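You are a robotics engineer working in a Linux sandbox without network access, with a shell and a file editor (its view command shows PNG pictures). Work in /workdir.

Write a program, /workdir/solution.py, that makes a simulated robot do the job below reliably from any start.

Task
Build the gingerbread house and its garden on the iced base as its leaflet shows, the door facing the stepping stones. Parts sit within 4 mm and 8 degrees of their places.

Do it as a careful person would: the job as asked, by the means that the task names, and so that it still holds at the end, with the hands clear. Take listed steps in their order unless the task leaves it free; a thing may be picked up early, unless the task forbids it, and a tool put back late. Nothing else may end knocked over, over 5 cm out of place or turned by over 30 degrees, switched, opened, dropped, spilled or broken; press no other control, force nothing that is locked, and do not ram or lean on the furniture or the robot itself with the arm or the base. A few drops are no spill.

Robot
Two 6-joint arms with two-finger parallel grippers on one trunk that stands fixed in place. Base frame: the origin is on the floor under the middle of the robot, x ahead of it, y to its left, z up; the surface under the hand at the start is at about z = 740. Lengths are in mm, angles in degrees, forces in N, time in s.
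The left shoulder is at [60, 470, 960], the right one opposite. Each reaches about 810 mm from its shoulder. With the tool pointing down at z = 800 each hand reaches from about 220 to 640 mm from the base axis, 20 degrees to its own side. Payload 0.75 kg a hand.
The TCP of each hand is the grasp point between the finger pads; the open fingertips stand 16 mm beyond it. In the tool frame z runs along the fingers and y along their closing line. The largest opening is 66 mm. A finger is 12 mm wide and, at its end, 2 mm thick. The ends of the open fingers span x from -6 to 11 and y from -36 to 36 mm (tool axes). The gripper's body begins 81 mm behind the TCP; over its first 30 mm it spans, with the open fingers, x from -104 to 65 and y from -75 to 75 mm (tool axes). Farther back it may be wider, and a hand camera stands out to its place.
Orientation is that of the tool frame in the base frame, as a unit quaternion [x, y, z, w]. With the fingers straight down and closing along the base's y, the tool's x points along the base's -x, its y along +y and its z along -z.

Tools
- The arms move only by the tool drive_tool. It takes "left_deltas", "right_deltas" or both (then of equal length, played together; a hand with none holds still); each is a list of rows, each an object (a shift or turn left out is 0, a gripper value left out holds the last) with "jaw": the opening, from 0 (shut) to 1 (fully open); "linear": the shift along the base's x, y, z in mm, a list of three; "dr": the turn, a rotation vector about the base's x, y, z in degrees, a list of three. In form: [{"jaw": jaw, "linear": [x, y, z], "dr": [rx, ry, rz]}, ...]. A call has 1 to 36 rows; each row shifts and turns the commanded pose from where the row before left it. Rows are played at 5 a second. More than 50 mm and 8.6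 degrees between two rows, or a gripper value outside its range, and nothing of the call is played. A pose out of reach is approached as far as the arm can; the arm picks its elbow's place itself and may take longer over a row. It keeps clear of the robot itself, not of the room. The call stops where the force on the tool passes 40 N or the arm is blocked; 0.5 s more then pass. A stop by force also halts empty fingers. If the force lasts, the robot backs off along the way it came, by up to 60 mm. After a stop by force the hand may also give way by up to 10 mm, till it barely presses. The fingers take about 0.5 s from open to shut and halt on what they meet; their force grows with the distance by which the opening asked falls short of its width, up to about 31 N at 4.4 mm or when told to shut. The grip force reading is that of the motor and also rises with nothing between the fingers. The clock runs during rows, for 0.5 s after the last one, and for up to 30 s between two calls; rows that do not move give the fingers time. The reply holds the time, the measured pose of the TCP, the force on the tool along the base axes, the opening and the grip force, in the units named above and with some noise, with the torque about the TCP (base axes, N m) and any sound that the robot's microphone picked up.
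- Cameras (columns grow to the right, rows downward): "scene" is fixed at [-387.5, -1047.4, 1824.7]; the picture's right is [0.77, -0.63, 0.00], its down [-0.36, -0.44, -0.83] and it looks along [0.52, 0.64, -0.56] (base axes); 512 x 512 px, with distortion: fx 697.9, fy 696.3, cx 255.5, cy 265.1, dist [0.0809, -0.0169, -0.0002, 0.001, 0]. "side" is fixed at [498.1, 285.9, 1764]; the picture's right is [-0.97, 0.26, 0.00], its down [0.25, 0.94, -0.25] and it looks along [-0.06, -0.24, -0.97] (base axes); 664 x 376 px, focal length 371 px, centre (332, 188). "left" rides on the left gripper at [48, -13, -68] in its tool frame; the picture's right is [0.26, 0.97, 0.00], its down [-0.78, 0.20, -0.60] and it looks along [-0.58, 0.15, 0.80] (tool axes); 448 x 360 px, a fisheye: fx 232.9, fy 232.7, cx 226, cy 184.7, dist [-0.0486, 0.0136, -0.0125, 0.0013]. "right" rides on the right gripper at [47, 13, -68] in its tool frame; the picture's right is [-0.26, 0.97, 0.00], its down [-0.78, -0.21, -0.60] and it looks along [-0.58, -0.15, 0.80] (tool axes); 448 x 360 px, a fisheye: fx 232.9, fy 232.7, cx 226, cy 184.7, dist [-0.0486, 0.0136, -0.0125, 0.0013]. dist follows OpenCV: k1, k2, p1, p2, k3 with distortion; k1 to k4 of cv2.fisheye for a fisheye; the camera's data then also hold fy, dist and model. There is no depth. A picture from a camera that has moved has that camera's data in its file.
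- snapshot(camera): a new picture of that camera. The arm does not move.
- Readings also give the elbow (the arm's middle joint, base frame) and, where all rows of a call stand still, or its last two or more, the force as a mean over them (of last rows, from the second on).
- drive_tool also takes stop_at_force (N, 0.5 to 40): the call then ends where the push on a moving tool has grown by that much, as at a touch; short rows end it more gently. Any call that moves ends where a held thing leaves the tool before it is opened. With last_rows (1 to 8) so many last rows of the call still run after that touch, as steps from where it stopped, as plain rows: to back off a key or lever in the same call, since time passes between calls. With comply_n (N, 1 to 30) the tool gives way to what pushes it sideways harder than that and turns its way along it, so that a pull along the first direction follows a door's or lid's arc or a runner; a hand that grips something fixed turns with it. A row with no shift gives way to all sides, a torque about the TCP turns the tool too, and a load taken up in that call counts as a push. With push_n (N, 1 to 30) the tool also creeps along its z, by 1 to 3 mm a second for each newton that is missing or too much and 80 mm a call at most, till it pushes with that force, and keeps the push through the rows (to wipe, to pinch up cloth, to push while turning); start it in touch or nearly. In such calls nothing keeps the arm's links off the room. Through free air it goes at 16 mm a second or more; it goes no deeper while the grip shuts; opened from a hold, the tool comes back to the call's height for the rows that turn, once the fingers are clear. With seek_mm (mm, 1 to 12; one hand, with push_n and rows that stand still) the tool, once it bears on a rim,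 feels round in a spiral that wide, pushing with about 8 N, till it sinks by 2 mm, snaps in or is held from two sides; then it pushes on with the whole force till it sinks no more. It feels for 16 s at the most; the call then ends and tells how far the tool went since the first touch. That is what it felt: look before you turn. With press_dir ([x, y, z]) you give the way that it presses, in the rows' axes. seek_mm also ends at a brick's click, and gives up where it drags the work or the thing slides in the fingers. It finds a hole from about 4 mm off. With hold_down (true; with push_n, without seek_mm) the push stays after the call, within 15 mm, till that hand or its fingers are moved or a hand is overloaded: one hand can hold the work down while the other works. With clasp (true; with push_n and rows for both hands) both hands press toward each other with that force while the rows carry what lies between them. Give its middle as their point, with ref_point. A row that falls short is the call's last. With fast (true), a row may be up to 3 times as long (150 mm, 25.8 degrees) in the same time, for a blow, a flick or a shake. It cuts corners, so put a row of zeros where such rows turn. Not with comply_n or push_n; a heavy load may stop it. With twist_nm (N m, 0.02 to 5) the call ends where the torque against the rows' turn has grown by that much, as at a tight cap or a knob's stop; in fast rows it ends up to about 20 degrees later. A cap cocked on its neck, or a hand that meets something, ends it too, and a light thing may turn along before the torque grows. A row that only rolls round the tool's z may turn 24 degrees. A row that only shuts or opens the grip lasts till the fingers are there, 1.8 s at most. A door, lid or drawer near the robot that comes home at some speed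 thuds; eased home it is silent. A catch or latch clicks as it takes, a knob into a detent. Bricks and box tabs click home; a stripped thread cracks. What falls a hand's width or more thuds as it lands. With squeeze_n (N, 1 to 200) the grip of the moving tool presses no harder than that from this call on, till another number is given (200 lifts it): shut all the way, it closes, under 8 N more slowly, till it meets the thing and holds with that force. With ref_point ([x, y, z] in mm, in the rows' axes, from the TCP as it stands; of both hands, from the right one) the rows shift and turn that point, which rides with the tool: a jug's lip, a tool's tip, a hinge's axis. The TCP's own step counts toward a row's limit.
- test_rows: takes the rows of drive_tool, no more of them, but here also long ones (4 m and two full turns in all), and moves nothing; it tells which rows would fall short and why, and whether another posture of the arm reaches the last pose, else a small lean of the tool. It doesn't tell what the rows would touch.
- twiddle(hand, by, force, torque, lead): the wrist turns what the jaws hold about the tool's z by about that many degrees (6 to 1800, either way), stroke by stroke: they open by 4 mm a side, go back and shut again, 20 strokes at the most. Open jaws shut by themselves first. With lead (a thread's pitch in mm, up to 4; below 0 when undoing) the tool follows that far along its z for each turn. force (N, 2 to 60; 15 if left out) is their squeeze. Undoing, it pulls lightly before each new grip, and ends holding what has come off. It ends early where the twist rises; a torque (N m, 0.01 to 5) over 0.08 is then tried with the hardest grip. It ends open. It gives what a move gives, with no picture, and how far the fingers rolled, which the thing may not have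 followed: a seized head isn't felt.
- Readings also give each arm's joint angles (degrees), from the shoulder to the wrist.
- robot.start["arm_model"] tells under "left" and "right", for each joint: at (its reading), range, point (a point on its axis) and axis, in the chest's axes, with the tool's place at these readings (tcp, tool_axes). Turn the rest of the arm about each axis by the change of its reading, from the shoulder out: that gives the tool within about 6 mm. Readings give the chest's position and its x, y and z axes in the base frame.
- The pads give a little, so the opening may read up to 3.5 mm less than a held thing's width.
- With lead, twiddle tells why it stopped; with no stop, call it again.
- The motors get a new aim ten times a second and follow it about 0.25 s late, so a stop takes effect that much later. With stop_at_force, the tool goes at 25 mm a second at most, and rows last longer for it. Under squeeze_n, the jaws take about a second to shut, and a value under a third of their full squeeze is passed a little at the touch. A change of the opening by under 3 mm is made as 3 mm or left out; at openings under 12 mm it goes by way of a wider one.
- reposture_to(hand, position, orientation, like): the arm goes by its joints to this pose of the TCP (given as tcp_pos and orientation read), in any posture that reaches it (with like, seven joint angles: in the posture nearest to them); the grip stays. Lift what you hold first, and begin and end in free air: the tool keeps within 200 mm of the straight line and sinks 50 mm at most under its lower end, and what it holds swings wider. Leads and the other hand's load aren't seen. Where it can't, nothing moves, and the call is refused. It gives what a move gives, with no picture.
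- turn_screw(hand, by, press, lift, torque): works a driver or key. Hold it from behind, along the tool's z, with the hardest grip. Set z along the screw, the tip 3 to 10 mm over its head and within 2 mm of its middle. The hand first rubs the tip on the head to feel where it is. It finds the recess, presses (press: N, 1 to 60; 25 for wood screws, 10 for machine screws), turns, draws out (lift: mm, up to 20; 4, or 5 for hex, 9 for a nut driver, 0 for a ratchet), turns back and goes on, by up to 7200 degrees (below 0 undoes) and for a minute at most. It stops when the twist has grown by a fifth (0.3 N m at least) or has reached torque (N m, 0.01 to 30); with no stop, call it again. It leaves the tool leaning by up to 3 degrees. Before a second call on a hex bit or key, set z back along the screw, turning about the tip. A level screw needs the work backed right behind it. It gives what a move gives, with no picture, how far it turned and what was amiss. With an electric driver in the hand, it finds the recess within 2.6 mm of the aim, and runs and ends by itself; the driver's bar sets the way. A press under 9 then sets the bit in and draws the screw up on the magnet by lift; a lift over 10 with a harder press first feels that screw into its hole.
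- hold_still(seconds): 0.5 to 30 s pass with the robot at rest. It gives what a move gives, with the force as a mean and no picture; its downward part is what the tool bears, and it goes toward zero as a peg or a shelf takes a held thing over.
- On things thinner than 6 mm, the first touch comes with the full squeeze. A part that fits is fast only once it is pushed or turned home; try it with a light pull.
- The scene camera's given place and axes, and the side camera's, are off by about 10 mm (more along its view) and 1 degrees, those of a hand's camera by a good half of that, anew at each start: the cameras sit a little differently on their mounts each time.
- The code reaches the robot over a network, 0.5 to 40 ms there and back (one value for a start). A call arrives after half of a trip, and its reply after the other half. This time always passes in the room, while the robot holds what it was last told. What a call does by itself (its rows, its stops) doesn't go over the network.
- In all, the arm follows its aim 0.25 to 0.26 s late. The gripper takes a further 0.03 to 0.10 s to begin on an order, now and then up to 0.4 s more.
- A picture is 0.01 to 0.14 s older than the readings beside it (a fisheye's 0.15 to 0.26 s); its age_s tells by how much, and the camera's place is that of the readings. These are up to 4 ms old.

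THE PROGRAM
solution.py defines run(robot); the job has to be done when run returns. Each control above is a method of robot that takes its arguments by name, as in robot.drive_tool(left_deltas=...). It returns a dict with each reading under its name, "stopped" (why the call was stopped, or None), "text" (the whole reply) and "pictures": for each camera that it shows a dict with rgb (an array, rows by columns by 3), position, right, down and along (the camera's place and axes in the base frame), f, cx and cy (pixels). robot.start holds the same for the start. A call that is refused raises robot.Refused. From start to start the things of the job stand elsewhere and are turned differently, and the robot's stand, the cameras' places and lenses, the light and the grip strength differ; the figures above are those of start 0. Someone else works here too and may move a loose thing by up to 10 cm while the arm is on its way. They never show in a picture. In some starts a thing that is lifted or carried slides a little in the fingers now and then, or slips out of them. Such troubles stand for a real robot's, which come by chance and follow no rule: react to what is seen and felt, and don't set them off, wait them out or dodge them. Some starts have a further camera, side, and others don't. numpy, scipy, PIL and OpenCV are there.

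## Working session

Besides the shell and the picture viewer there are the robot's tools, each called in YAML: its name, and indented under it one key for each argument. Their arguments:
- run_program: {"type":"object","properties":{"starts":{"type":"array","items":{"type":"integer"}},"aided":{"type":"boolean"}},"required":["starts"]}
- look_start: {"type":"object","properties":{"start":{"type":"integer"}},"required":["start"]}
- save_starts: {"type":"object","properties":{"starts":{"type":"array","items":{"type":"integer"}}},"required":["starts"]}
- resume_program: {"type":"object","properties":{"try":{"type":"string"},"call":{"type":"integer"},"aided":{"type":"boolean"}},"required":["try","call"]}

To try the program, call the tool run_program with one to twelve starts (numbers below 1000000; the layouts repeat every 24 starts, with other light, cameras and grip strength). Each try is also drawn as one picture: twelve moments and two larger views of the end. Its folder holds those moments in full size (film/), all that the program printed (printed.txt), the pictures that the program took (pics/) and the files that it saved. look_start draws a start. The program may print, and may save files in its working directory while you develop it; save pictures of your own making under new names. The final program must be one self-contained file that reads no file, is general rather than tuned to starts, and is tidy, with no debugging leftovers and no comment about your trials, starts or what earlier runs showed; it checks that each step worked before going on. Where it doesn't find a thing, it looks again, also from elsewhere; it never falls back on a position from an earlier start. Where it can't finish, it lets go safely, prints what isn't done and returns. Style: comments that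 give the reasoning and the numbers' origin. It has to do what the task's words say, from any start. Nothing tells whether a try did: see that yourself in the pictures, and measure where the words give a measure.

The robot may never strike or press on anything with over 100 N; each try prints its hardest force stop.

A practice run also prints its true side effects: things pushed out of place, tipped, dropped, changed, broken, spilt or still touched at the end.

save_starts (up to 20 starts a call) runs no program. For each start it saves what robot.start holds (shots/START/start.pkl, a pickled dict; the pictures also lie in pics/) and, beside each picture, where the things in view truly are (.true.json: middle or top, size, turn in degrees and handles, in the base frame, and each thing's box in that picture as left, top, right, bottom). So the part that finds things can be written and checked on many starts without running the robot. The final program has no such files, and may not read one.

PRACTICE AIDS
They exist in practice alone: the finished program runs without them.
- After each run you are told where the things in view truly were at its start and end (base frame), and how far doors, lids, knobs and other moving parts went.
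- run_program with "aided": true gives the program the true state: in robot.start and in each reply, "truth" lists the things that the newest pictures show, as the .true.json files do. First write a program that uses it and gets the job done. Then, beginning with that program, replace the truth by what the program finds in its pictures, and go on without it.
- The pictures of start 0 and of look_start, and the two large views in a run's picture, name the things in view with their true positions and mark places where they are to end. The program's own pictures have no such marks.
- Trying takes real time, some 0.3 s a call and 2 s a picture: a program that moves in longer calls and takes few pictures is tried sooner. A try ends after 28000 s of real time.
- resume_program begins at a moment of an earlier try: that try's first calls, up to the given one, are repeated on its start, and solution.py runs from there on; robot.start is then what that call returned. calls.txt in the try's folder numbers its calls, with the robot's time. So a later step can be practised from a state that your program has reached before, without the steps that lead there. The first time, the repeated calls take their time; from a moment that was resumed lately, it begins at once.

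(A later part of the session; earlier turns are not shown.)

View /workdir/tmp/a.png

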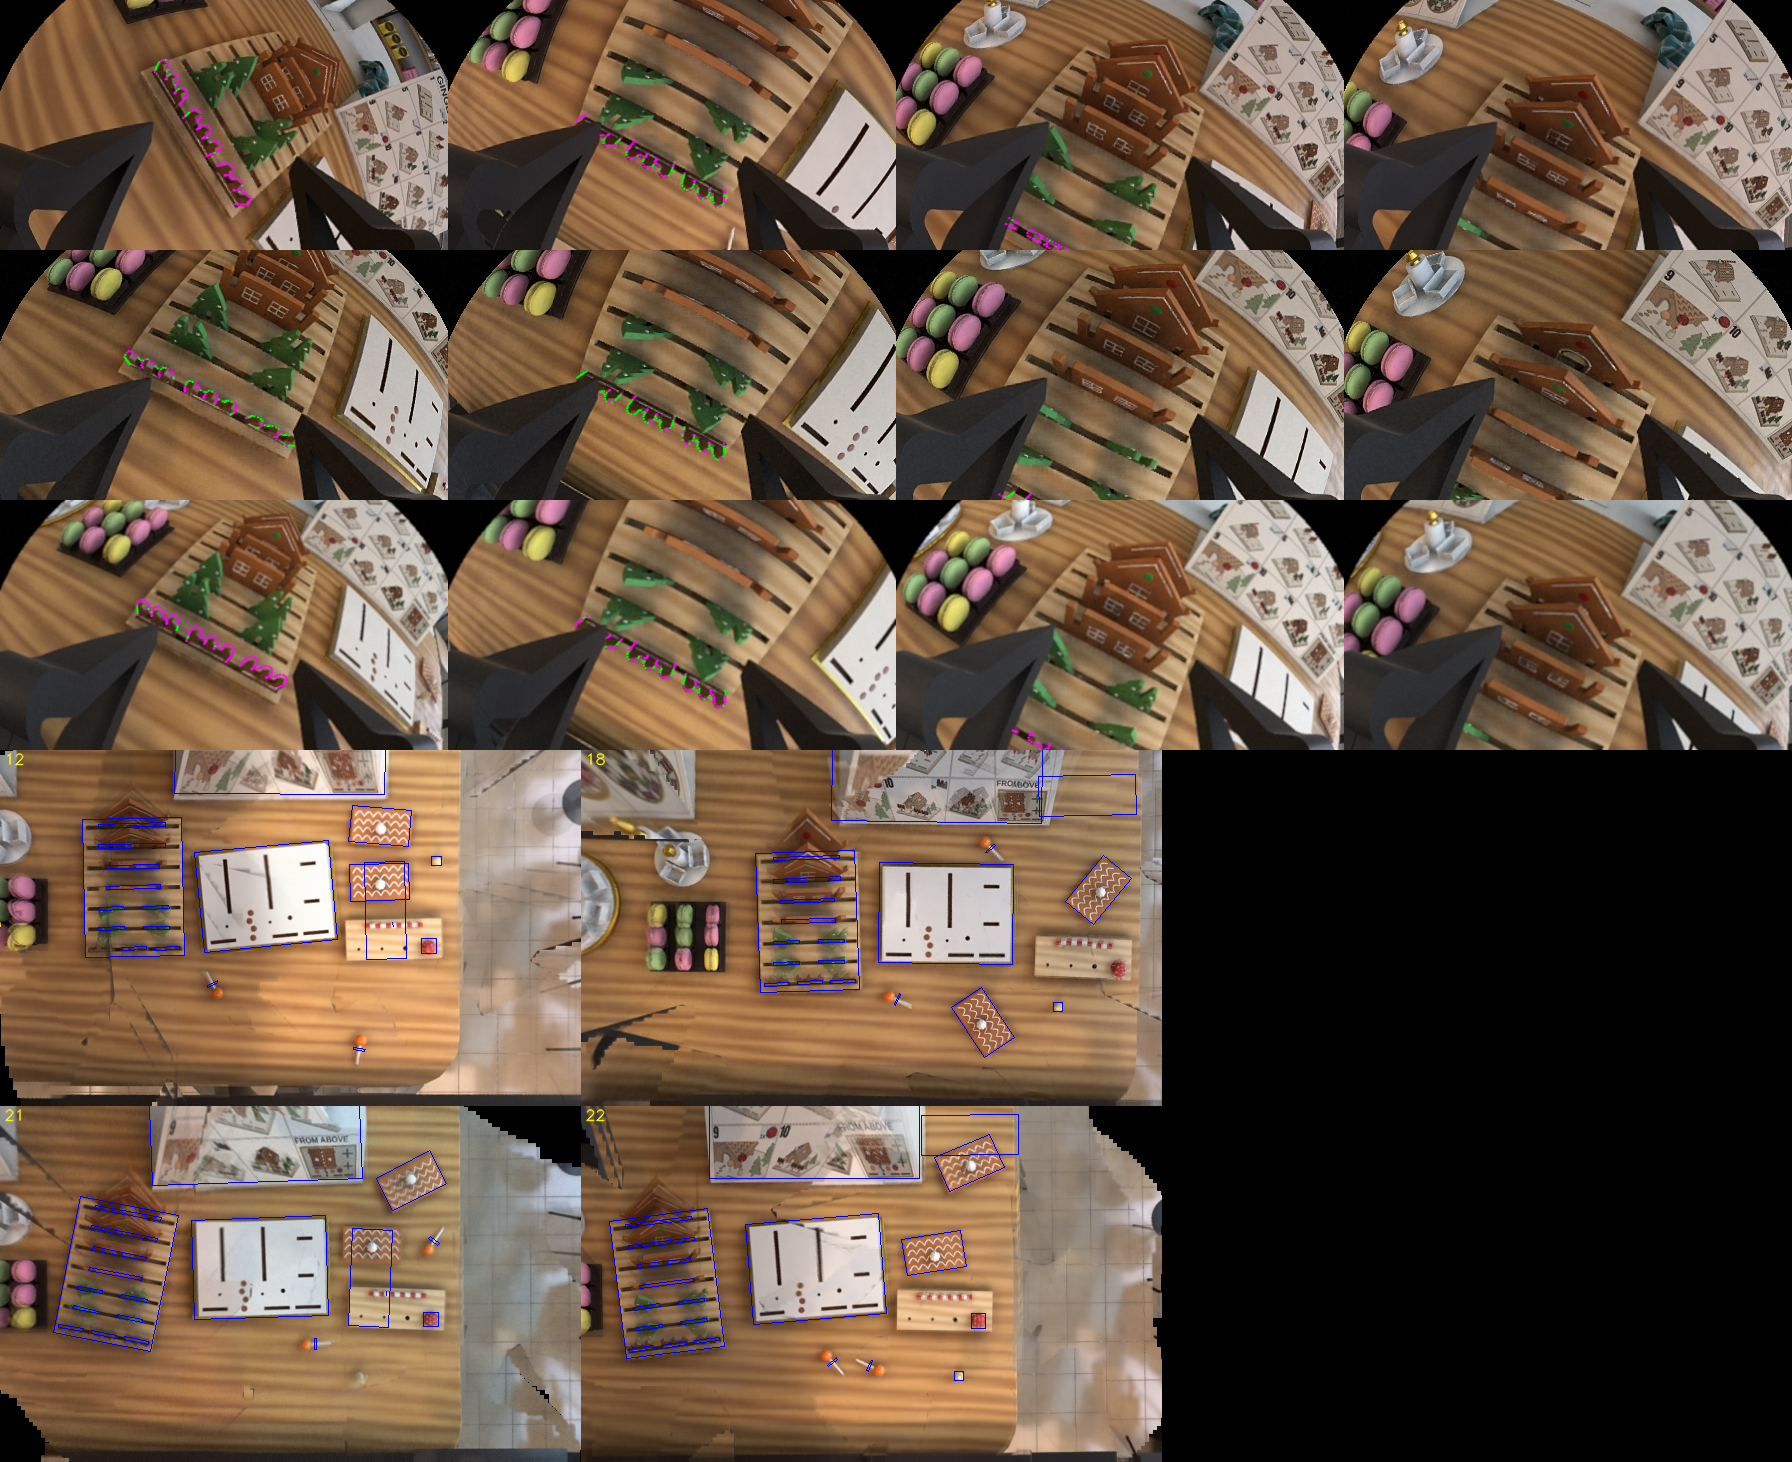

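```bash
cd /workdir; wc -l src/*.py tmp/*.py | tail -80
```

```text
 CAL.pkl world is shifted (-4,-3,-.6) from truth (gauge), otherwise the constant-offset model holds globally.
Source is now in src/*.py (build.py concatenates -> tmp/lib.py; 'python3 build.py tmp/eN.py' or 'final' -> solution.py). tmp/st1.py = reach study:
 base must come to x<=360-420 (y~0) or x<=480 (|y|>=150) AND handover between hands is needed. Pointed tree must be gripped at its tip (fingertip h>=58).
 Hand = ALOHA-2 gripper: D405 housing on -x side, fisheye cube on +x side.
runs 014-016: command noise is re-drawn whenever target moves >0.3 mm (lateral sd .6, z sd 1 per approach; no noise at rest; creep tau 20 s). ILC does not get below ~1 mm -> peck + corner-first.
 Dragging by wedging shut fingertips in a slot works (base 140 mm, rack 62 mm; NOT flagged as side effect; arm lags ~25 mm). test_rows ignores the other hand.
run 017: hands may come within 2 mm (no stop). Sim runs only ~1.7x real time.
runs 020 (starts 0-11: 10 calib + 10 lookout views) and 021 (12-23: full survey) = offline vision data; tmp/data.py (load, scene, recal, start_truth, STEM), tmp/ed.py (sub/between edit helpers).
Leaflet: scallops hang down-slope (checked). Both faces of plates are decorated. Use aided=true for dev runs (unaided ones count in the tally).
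   122 src/a_maths.py
    65 src/b_kin.py
   192 src/c_shapes.py
   107 src/d_edges.py
   299 src/e_vision.py
   129 src/f_arm.py
   166 src/g_bench.py
    58 src/h_calibrate.py
   187 src/i_survey.py
    12 tmp/an6.py
     9 tmp/an6b.py
     8 tmp/an6c.py
    11 tmp/an6d.py
     9 tmp/an8.py
    30 tmp/an9.py
    66 tmp/ba.py
    24 tmp/ba2.py
    11 tmp/ba3.py
    26 tmp/c1.py
     7 tmp/c2.py
    18 tmp/c3.py
    22 tmp/cal0.py
    33 tmp/cam.py
    16 tmp/chk.py
    11 tmp/chk2.py
    18 tmp/d1.py
    30 tmp/d2.py
    17 tmp/d3.py
    13 tmp/d4.py
    26 tmp/d5.py
    18 tmp/d6.py
    16 tmp/d7.py
    43 tmp/data.py
    30 tmp/dbg.py
    22 tmp/e1.py
    22 tmp/e10.py
    46 tmp/e11.py
    23 tmp/e12.py
    13 tmp/e13.py
    12 tmp/e14.py
    17 tmp/e15.py
    25 tmp/e2.py
    19 tmp/e3.py
    39 tmp/e4.py
    31 tmp/e5.py
    36 tmp/e6.py
    40 tmp/e7.py
    33 tmp/e8.py
    37 tmp/e9.py
    22 tmp/e9b.py
     5 tmp/ed.py
    10 tmp/est.py
    14 tmp/ev.py
    41 tmp/ex.py
    18 tmp/fake.py
    18 tmp/fr.py
    29 tmp/kfit.py
    30 tmp/kfit2.py
    50 tmp/kin.py
  1325 tmp/lib.py
     6 tmp/lib_extra.py
    10 tmp/lst.py
    10 tmp/m1.py
    14 tmp/m2.py
    18 tmp/m3.py
    15 tmp/m4.py
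    11 tmp/m5.py
     8 tmp/m6.py
    14 tmp/plot.py
    23 tmp/show.py
    44 tmp/st1.py
    27 tmp/vt1.py
  4026 total
```

```bash
cd /workdir; cat src/a_maths.py src/b_kin.py src/c_shapes.py
```

```text
"""Build the gingerbread house and its garden on the iced base, in the leaflet's order.

Units are mm, degrees and N. A pose is a 4x4 matrix; most helpers take whole stacks of them.
"""
import itertools

import cv2
import numpy as np
from scipy.optimize import least_squares
from scipy.spatial.transform import Rotation

TABLE = 740.0   # height of the table top, from the task
X, Y, Z = np.eye(3)


class Trouble(Exception):
    """A step did not work out; the caller looks again and tries anew."""


# ---------------------------------------------------------------------------------------------
# Poses
# ---------------------------------------------------------------------------------------------

def shift(x=0.0, y=0.0, z=0.0):
    x, y, z = np.broadcast_arrays(x, y, z)
    pose = np.tile(np.eye(4), x.shape + (1, 1))
    pose[..., :3, 3] = np.stack([x, y, z], -1)
    return pose


def turn(axis, angle):
    """Rotation about axis 0, 1 or 2 (x, y or z)."""
    angle = np.radians(angle)
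    pose = np.tile(np.eye(4), np.shape(angle) + (1, 1))
    i, j = (axis + 1) % 3, (axis + 2) % 3
    pose[..., i, i] = pose[..., j, j] = np.cos(angle)
    pose[..., j, i] = np.sin(angle)
    pose[..., i, j] = -np.sin(angle)
    return pose


def flat(x, y, yaw, z=TABLE):
    return shift(x, y, z) @ turn(2, yaw)


def inverse(pose):
    out = np.array(pose)
    out[..., :3, :3] = np.swapaxes(pose[..., :3, :3], -1, -2)
    out[..., :3, 3] = -np.einsum('...ij,...j->...i', out[..., :3, :3], pose[..., :3, 3])
    return out


def apply(pose, points):
    """Points (n, 3) carried by one pose or by each pose of a stack; a single point works too."""
    points = np.asarray(points, float)
    if points.ndim == 1:
        return pose[..., :3, :3] @ points + pose[..., :3, 3]
    return points @ np.swapaxes(pose[..., :3, :3], -1, -2) + pose[..., None, :3, 3]


def nudge(step):
    """The pose for a shift step[:3] and a rotation vector step[3:]."""
    pose = shift(*step[:3])
    pose[:3, :3] = cv2.Rodrigues(np.radians(np.array(step[3:], float)))[0]
    return pose


def difference(a, b):
    """Shift and rotation vector, in the outer frame's axes, that lead from pose a to pose b."""
    rotation = Rotation.from_matrix(b[:3, :3] @ a[:3, :3].T).as_rotvec(degrees=True)
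    return np.r_[b[:3, 3] - a[:3, 3], rotation]


def moved(pose, step):
    """The pose shifted by step[:3] and turned about its own origin by step[3:] (outer axes)."""
    out = np.array(pose)
    out[..., :3, 3] += step[:3]
    if len(step) > 3:
        out[..., :3, :3] = nudge(step)[:3, :3] @ pose[..., :3, :3]
    return out


def raised(pose, height):
    return moved(pose, height * Z)


def norm(v):
    return np.linalg.norm(v, axis=-1)


def unit(v):
    return v / np.maximum(norm(v), 1e-9)[..., None]


def angle_between(a, b):
    return np.degrees(np.arccos(np.clip((unit(a) * unit(b)).sum(-1), -1, 1)))


def heading(v):
    return np.degrees(np.arctan2(v[..., 1], v[..., 0]))


def yaw_of(pose):
    return heading(pose[..., :3, 0])


def wrap(angle):
    return (angle + 180.0) % 360.0 - 180.0


def grid(*axes):
    """All combinations of the axes' values, as one flat array per axis."""
    return [a.ravel() for a in np.meshgrid(*axes, indexing='ij')]


def span(low, high, step):
    return np.arange(low, high + step / 2, step)


def aim(bearing, tilt=0.0, roll=0.0):
    """Tool orientation: fingers `tilt` off straight down, pointing out along `bearing`."""
    return turn(2, bearing) @ turn(1, 180.0 - np.asarray(tilt)) @ turn(2, roll)


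# ---------------------------------------------------------------------------------------------
# Kinematics (link lengths and joint ranges as robot.start["arm_model"] gives them)
# ---------------------------------------------------------------------------------------------

UPPER_ARM = np.array([59.55, 0.0, 300.0])
FOREARM, HAND = 300.0, 199.74
# The ranges less a few degrees, since a reading can be 4 degrees off the true angle. The wrist
# stays bent by 14 degrees or more: straight, it is singular and the two rolls would whirl.
JOINT_LOW = np.array([-100.0, -75.0, 14.0, -150.0, 14.0, -168.0])
JOINT_HIGH = np.array([170.0, 66.0, 170.0, 150.0, 120.0, 168.0])


class Chain:
    """One arm's joints: waist, shoulder, elbow, forearm roll, wrist bend, tool roll."""

    def __init__(self, name):
        self.sign = 1.0 if name == 'right' else -1.0
        self.shoulder = np.array([60.0, -470.0 * self.sign, 960.0])

    def links(self, q):
        """The frame after each joint, and last the tool's."""
        q = np.moveaxis(np.asarray(q, float), -1, 0)
        frames = [shift(*self.shoulder) @ turn(2, self.sign * q[0])]
        for step in (turn(1, q[1]), shift(*UPPER_ARM) @ turn(1, q[2]),
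                     shift(z=FOREARM) @ turn(2, self.sign * q[3]), turn(1, q[4]),
                     turn(2, self.sign * q[5]), shift(z=HAND)):
            frames.append(frames[-1] @ step)
        return frames

    def forward(self, q):
        return self.links(q)[-1]

    def jacobian(self, q, point=None):
        """Shift (mm) of a point on the tool and turn (degrees), per degree of each joint."""
        frames = self.links(q)
        point = frames[-1][:3, 3] if point is None else point
        axes = np.array([f[:3, k] * (self.sign if k == 2 else 1.0)
                         for f, k in zip(frames, (2, 1, 1, 2, 1, 2))])
        levers = point - np.array([f[:3, 3] for f in frames[:6]])
        return np.vstack([np.radians(np.cross(axes, levers)).T, axes.T])

    def solve(self, pose):
        """Joint angles (elbow up) for tool poses; beyond reach the elbow comes out straight."""
        wrist = pose[..., :3, 3] - HAND * pose[..., :3, 2] - self.shoulder
        upper, far = norm(UPPER_ARM), norm(wrist)
        crank = np.degrees(np.arctan2(UPPER_ARM[0], UPPER_ARM[2]))

        def corner(a, b, opposite):
            cosine = (a * a + b * b - opposite * opposite) / (2 * a * b)
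            return np.degrees(np.arccos(np.clip(cosine, -1, 1)))

        waist = heading(wrist)
        shoulder = angle_between(wrist, Z) - corner(upper, far, FOREARM) - crank
        elbow = 180.0 - corner(upper, FOREARM, far) + crank
        rest = inverse(turn(2, waist) @ turn(1, shoulder + elbow)) @ pose
        return np.stack([self.sign * waist, shoulder, elbow, self.sign * heading(rest[..., :3, 2]),
                         angle_between(rest[..., :3, 2], Z),
                         self.sign * np.degrees(np.arctan2(rest[..., 2, 1], -rest[..., 2, 0]))], -1)

    def slack(self, pose):
        """Degrees left to the nearest joint limit; below 0 the pose is out of reach."""
        q = self.solve(pose)
        return np.minimum(q - JOINT_LOW - [0, 0, 6, 0, 0, 0], JOINT_HIGH - q).min(-1)


# ---------------------------------------------------------------------------------------------
# The kit's shapes, measured on close-up pictures of its parts
# ---------------------------------------------------------------------------------------------

class Solid:
    """An outline in x and z, either `thick` along y or, without that, spun about z."""
    CELL, RIM = 0.5, 60.0   # the distance map's cell size and how far it extends past the outline

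    def __init__(self, half, thick=None):
        half = np.array(half, float)
        self.half, self.thick = half, thick
        self.outline = np.vstack([half, [p * [-1, 1] for p in half[::-1] if p[0] > 0]])
        self.low, high = self.outline.min(0) - self.RIM, self.outline.max(0) + self.RIM
        inside = np.zeros(np.ceil((high - self.low) / self.CELL).astype(int)[::-1], np.uint8)
        corners = np.round((self.outline - self.low) / self.CELL * 16).astype(np.int32)
        cv2.fillPoly(inside, [corners], 1, shift=4)
        outward, inward = (cv2.distanceTransform(m, cv2.DIST_L2, 5) for m in (1 - inside, inside))
        self.map = (outward - np.maximum(inward - 1, 0)) * self.CELL
        width, bottom, top = half[:, 0].max(), half[:, 1].min(), half[:, 1].max()
        self.centre = np.array([0.0, 0.0, (bottom + top) / 2])
        self.size = np.array([width, thick / 2 if thick else width, (top - bottom) / 2])

    def planar(self, x, z):
        """Distance from the outline, negative inside; never more than about RIM."""
        rows, columns = self.map.shape
        i = np.clip((z - self.low[1]) / self.CELL + 0.5, 0, rows - 1).astype(np.intp)
        j = np.clip((x - self.low[0]) / self.CELL + 0.5, 0, columns - 1).astype(np.intp)
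        return self.map[i, j]

    def distance(self, p):
        if self.thick is None:
            return self.planar(np.hypot(p[..., 0], p[..., 1]), p[..., 2])
        a, b = self.planar(p[..., 0], p[..., 2]), np.abs(p[..., 1]) - self.thick / 2
        return np.hypot(np.maximum(a, 0), np.maximum(b, 0)) + np.minimum(np.maximum(a, b), 0)


def box(x, y, z):
    return Solid([(x / 2, 0), (x / 2, z)], y)


# Each kind is a list of solids in one frame: z up, the origin in the middle of its underside
# (a lollipop's in its ball, the candy stick's halfway along).
BALL, BALL_RADIUS = 51.5, 11.5   # a lollipop's ball: height of its middle over the stick's end
SOLIDS = {
    'wall': [Solid([(54, 0), (54, 60), (45.6, 60), (44.1, 57), (44.1, 32), (35.9, 32), (35.9, 57),
                    (34.4, 60)], 7)],
    'window gable': [Solid([(36.4, 0), (37.9, 3), (37.9, 23.3), (46.1, 23.3), (46.1, 3), (47.6, 0),
                            (55.5, 0), (55.5, 20), (59.5, 34), (66.8, 42.5), (61.5, 46),
                            (56, 42.3), (0, 90)], 7)],
    'footed tree': [Solid([(15, 0), (15, 9), (26, 9), (15.5, 31), (20.3, 31), (11, 49.5),
                           (15, 49.5), (8.5, 66), (3.6, 53), (3.6, 38)], 6)],
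    'pointed tree': [Solid([(3.6, 29.5), (3.6, 3), (5.1, 0), (26, 0), (15.5, 22), (20.3, 22),
                            (11, 40.5), (15, 40.5), (0, 74)], 6)],
    'fence': [Solid([(25, 0), (25, 32), (19.35, 38), (13.7, 32), (13.7, 21), (5.65, 21),
                     (5.65, 32), (0, 38)], 6)],
    'roof': [box(73, 120, 6), Solid([(9.3, 6), (9.3, 20), (6.5, 25), (0, 31)])],
    'candy stick': [Solid([(4.5, -56), (4.5, 56)])],
    'lollipop': [Solid([(1.2, -BALL), (2.3, 1.5 - BALL)] + [
        (BALL_RADIUS * np.sin(a), -BALL_RADIUS * np.cos(a)) for a in np.linspace(0.2, np.pi, 16)])],
    'stem': [Solid([(3.6, 0), (3.6, 9), (8.6, 9), (9.3, 14), (6.3, 33), (3.8, 33), (3.8, 40),
                    (2.3, 42.6)])],
    'cap': [Solid([(14.5, 0), (13.6, 5), (9, 13)])],
    'base': [box(268, 200, 2), box(256, 188, 18)],
    'rack': [box(277, 198, 16)],
    'block': [box(80, 194, 20)],
    'leaflet': [Solid([(125, 0), (0, 270)], 420)],   # an A3 card that leans back on its stand
}
SOLIDS['door gable'] = [Solid([(0, 39), (6.3, 37.3), (10.8, 32.8), (12.5, 26.5), (12.5, 0)]
                              + [tuple(p) for p in SOLIDS['window gable'][0].half], 7)]
PLATES = ('wall', 'window gable', 'door gable', 'footed tree', 'pointed tree', 'fence')
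HOLDERS = ('base', 'rack', 'block')

# The base: x toward the trees, -y toward the fences. Slots (x, y, size in x and y) and holes
# (x, y, radius) are 9 mm deep and leave a part 0.6 mm of play to each side.
BASE_TOP, SLOT_DEPTH = 18.0, 9.0
SLOTS = [(-77, 28, 8.2, 109.3), (7, 28, 8.2, 109.3), (90, 57, 31.3, 7.2), (90, -18, 31.3, 7.2),
         (-95, -81, 51.3, 7.2), (30, -81, 51.3, 7.2), (92, -81, 51.3, 7.2)]
HOLES = [(-85, -52, 2.8), (2, -52, 2.8), (43, -47, 4.4)]
STONES = [(-35, -30, 6.1), (-39, -46, 6.1), (-32, -62, 6.1), (-35, -80, 6.1)]
SUNK = BASE_TOP - SLOT_DEPTH
PITCH = 40.4   # of the gables' slopes
# A roof lies on the slopes with its eave in the gables' hooks, scallops hanging down.
ROOF_SEAT = shift(56, 0, BASE_TOP + 42.3) @ turn(1, PITCH) @ shift(-36.5)

# The leaflet, picture by picture: what goes where on the base. The order within a picture is free.
LEAFLET = [
    [('wall', flat(x, 28, 90, SUNK)) for x in (-77, 7)],
    [('window gable', flat(-35, 68, 0, BASE_TOP)), ('door gable', flat(-35, -12, 0, BASE_TOP))],
    [('roof', flat(-35, 28, yaw, 0) @ ROOF_SEAT) for yaw in (0, 180)],
    [('candy stick', shift(-35, 28, BASE_TOP + 97) @ turn(0, 90))],
    [('footed tree', flat(90, y, 0, SUNK)) for y in (57, -18)],
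    [('pointed tree', flat(90, y, 90, BASE_TOP)) for y in (57, -18)],
    [('stem', shift(43, -47, SUNK))] + [('lollipop', shift(x, -52, SUNK + BALL)) for x in (-85, 2)],
    [('cap', shift(43, -47, SUNK + 33))],
    [('fence', flat(x, -81, 0, SUNK)) for x in (-95, 30, 92)],
]

# The ways in which a loose part lies on a level top, as its pose over that top.
RESTS = {kind: [shift(z=SOLIDS[kind][0].thick / 2) @ turn(0, 90)] for kind in PLATES}
RESTS.update({'roof': [shift()], 'candy stick': [shift(z=4.5) @ turn(0, 90)],
              'lollipop': [shift(z=BALL_RADIUS) @ turn(0, 79.4)],
              'stem': [shift(), shift(z=9.2) @ turn(0, 99) @ shift(z=-14)],
              'cap': [shift(), shift(z=13) @ turn(0, 180)]})


class Thing:
    """Something on the table or in a hand."""

    def __init__(self, kind, pose):
        self.kind, self.pose = kind, pose
        self.seat = None   # once built in: its pose on the base
        solids = SOLIDS[kind]
        low = np.min([solid.centre - solid.size for solid in solids], axis=0)
        high = np.max([solid.centre + solid.size for solid in solids], axis=0)
        self.middle, self.size = (low + high) / 2, (high - low) / 2

    @property
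    def centre(self):
        return apply(self.pose, self.middle)

    def distance(self, points, within=55.0):
        """From the surface, negative inside; past `within` the bounding box stands in for it."""
        local = (points - self.pose[:3, 3]) @ self.pose[:3, :3]
        out = norm(np.maximum(np.abs(local - self.middle) - self.size, 0))
        near = out < within
        out[near] = np.min([solid.distance(local[near]) for solid in SOLIDS[self.kind]], axis=0)
        return out


# ---------------------------------------------------------------------------------------------
# The hand as a cloud of balls (x, y, z, radius in the tool frame)
# ---------------------------------------------------------------------------------------------

TIP_X, TIP_Z, TIP_HALF = 3.3, 15.5, 5.4   # middle and half width of a fingertip's edge


def finger_balls():
    """A finger is a wedge that widens by 0.3 and thickens by 0.36 mm for each mm from its tip."""
    balls = []
    for depth in (1, 3, 6, 10, 14, 19, 25, 32, 40, 50, 60, 72, 85):
        grown = min(depth, 68)
        radius, half = 1 + 0.14 * grown, TIP_HALF + 0.3 * grown
        for x in np.linspace(radius - half, half - radius, 4):
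            balls.append((TIP_X - 0.03 * grown + x, 0.08 * grown + radius, TIP_Z - depth, radius))
    return np.array(balls)


FINGER = finger_balls()
BODY = np.array([(0, y, -97, 21) for y in span(-57, 57, 19)]                     # rail
                + [(0, 0, z, 34) for z in (-125, -160, -195)]                    # motor, wrist
                + [(-45, 0, -122, 20), (-80, -6, -116, 26), (-80, 6, -116, 26)]  # housing
                + [(50, y, -73, 14) for y in (-13, 13)] + [(35, 0, -95, 16)])    # camera


def hand_balls(gap):
    finger = FINGER + [0, gap / 2, 0, 0]
    return np.vstack([finger, finger * [1, -1, 1, 1], BODY])


def carried(pose, balls):
    points = apply(pose, balls[:, :3])
    return np.concatenate([points, np.broadcast_to(balls[:, 3:], points.shape[:-1] + (1,))], -1)


def part_balls(solid):
    """Balls along a solid's rim, or along its axis if it is round."""
    if solid.thick is None:
        heights = np.linspace(solid.half[0, 1], solid.half[-1, 1], 14)[1:-1]
        return np.c_[0 * heights, 0 * heights, heights, np.interp(heights, *solid.half.T[::-1])]
    points, normals = along(np.vstack([solid.outline, solid.outline[:1]]), 14)
    radius = min(solid.size)
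    if solid.size[2] == radius:   # a slab that lies flat
        x, y = grid(*(np.linspace(radius - s, s - radius, 6) for s in solid.size[:2]))
        return np.c_[x, y, 0 * x + radius, 0 * x + radius]
    return np.insert(points - radius * normals, [1, 2], [0, radius], axis=1)


def along(corners, step):
    """Points along an open, anticlockwise 2D polyline, each with its outward normal."""
    points, normals = [], []
    for a, b in zip(corners[:-1], corners[1:]):
        count = max(1, round(norm(b - a) / step))
        points += [a + (b - a) * (k + 0.5) / count for k in range(count)]
        normals += [unit(b - a)[::-1] * [1, -1]] * count
    return np.array(points), np.array(normals)


FOREARM_BALLS = np.array([(0, 0, z, 38.0) for z in span(0, 300, 37.5)])
PART_BALLS = {kind: np.vstack([part_balls(solid) for solid in solids])
              for kind, solids in SOLIDS.items()}
```

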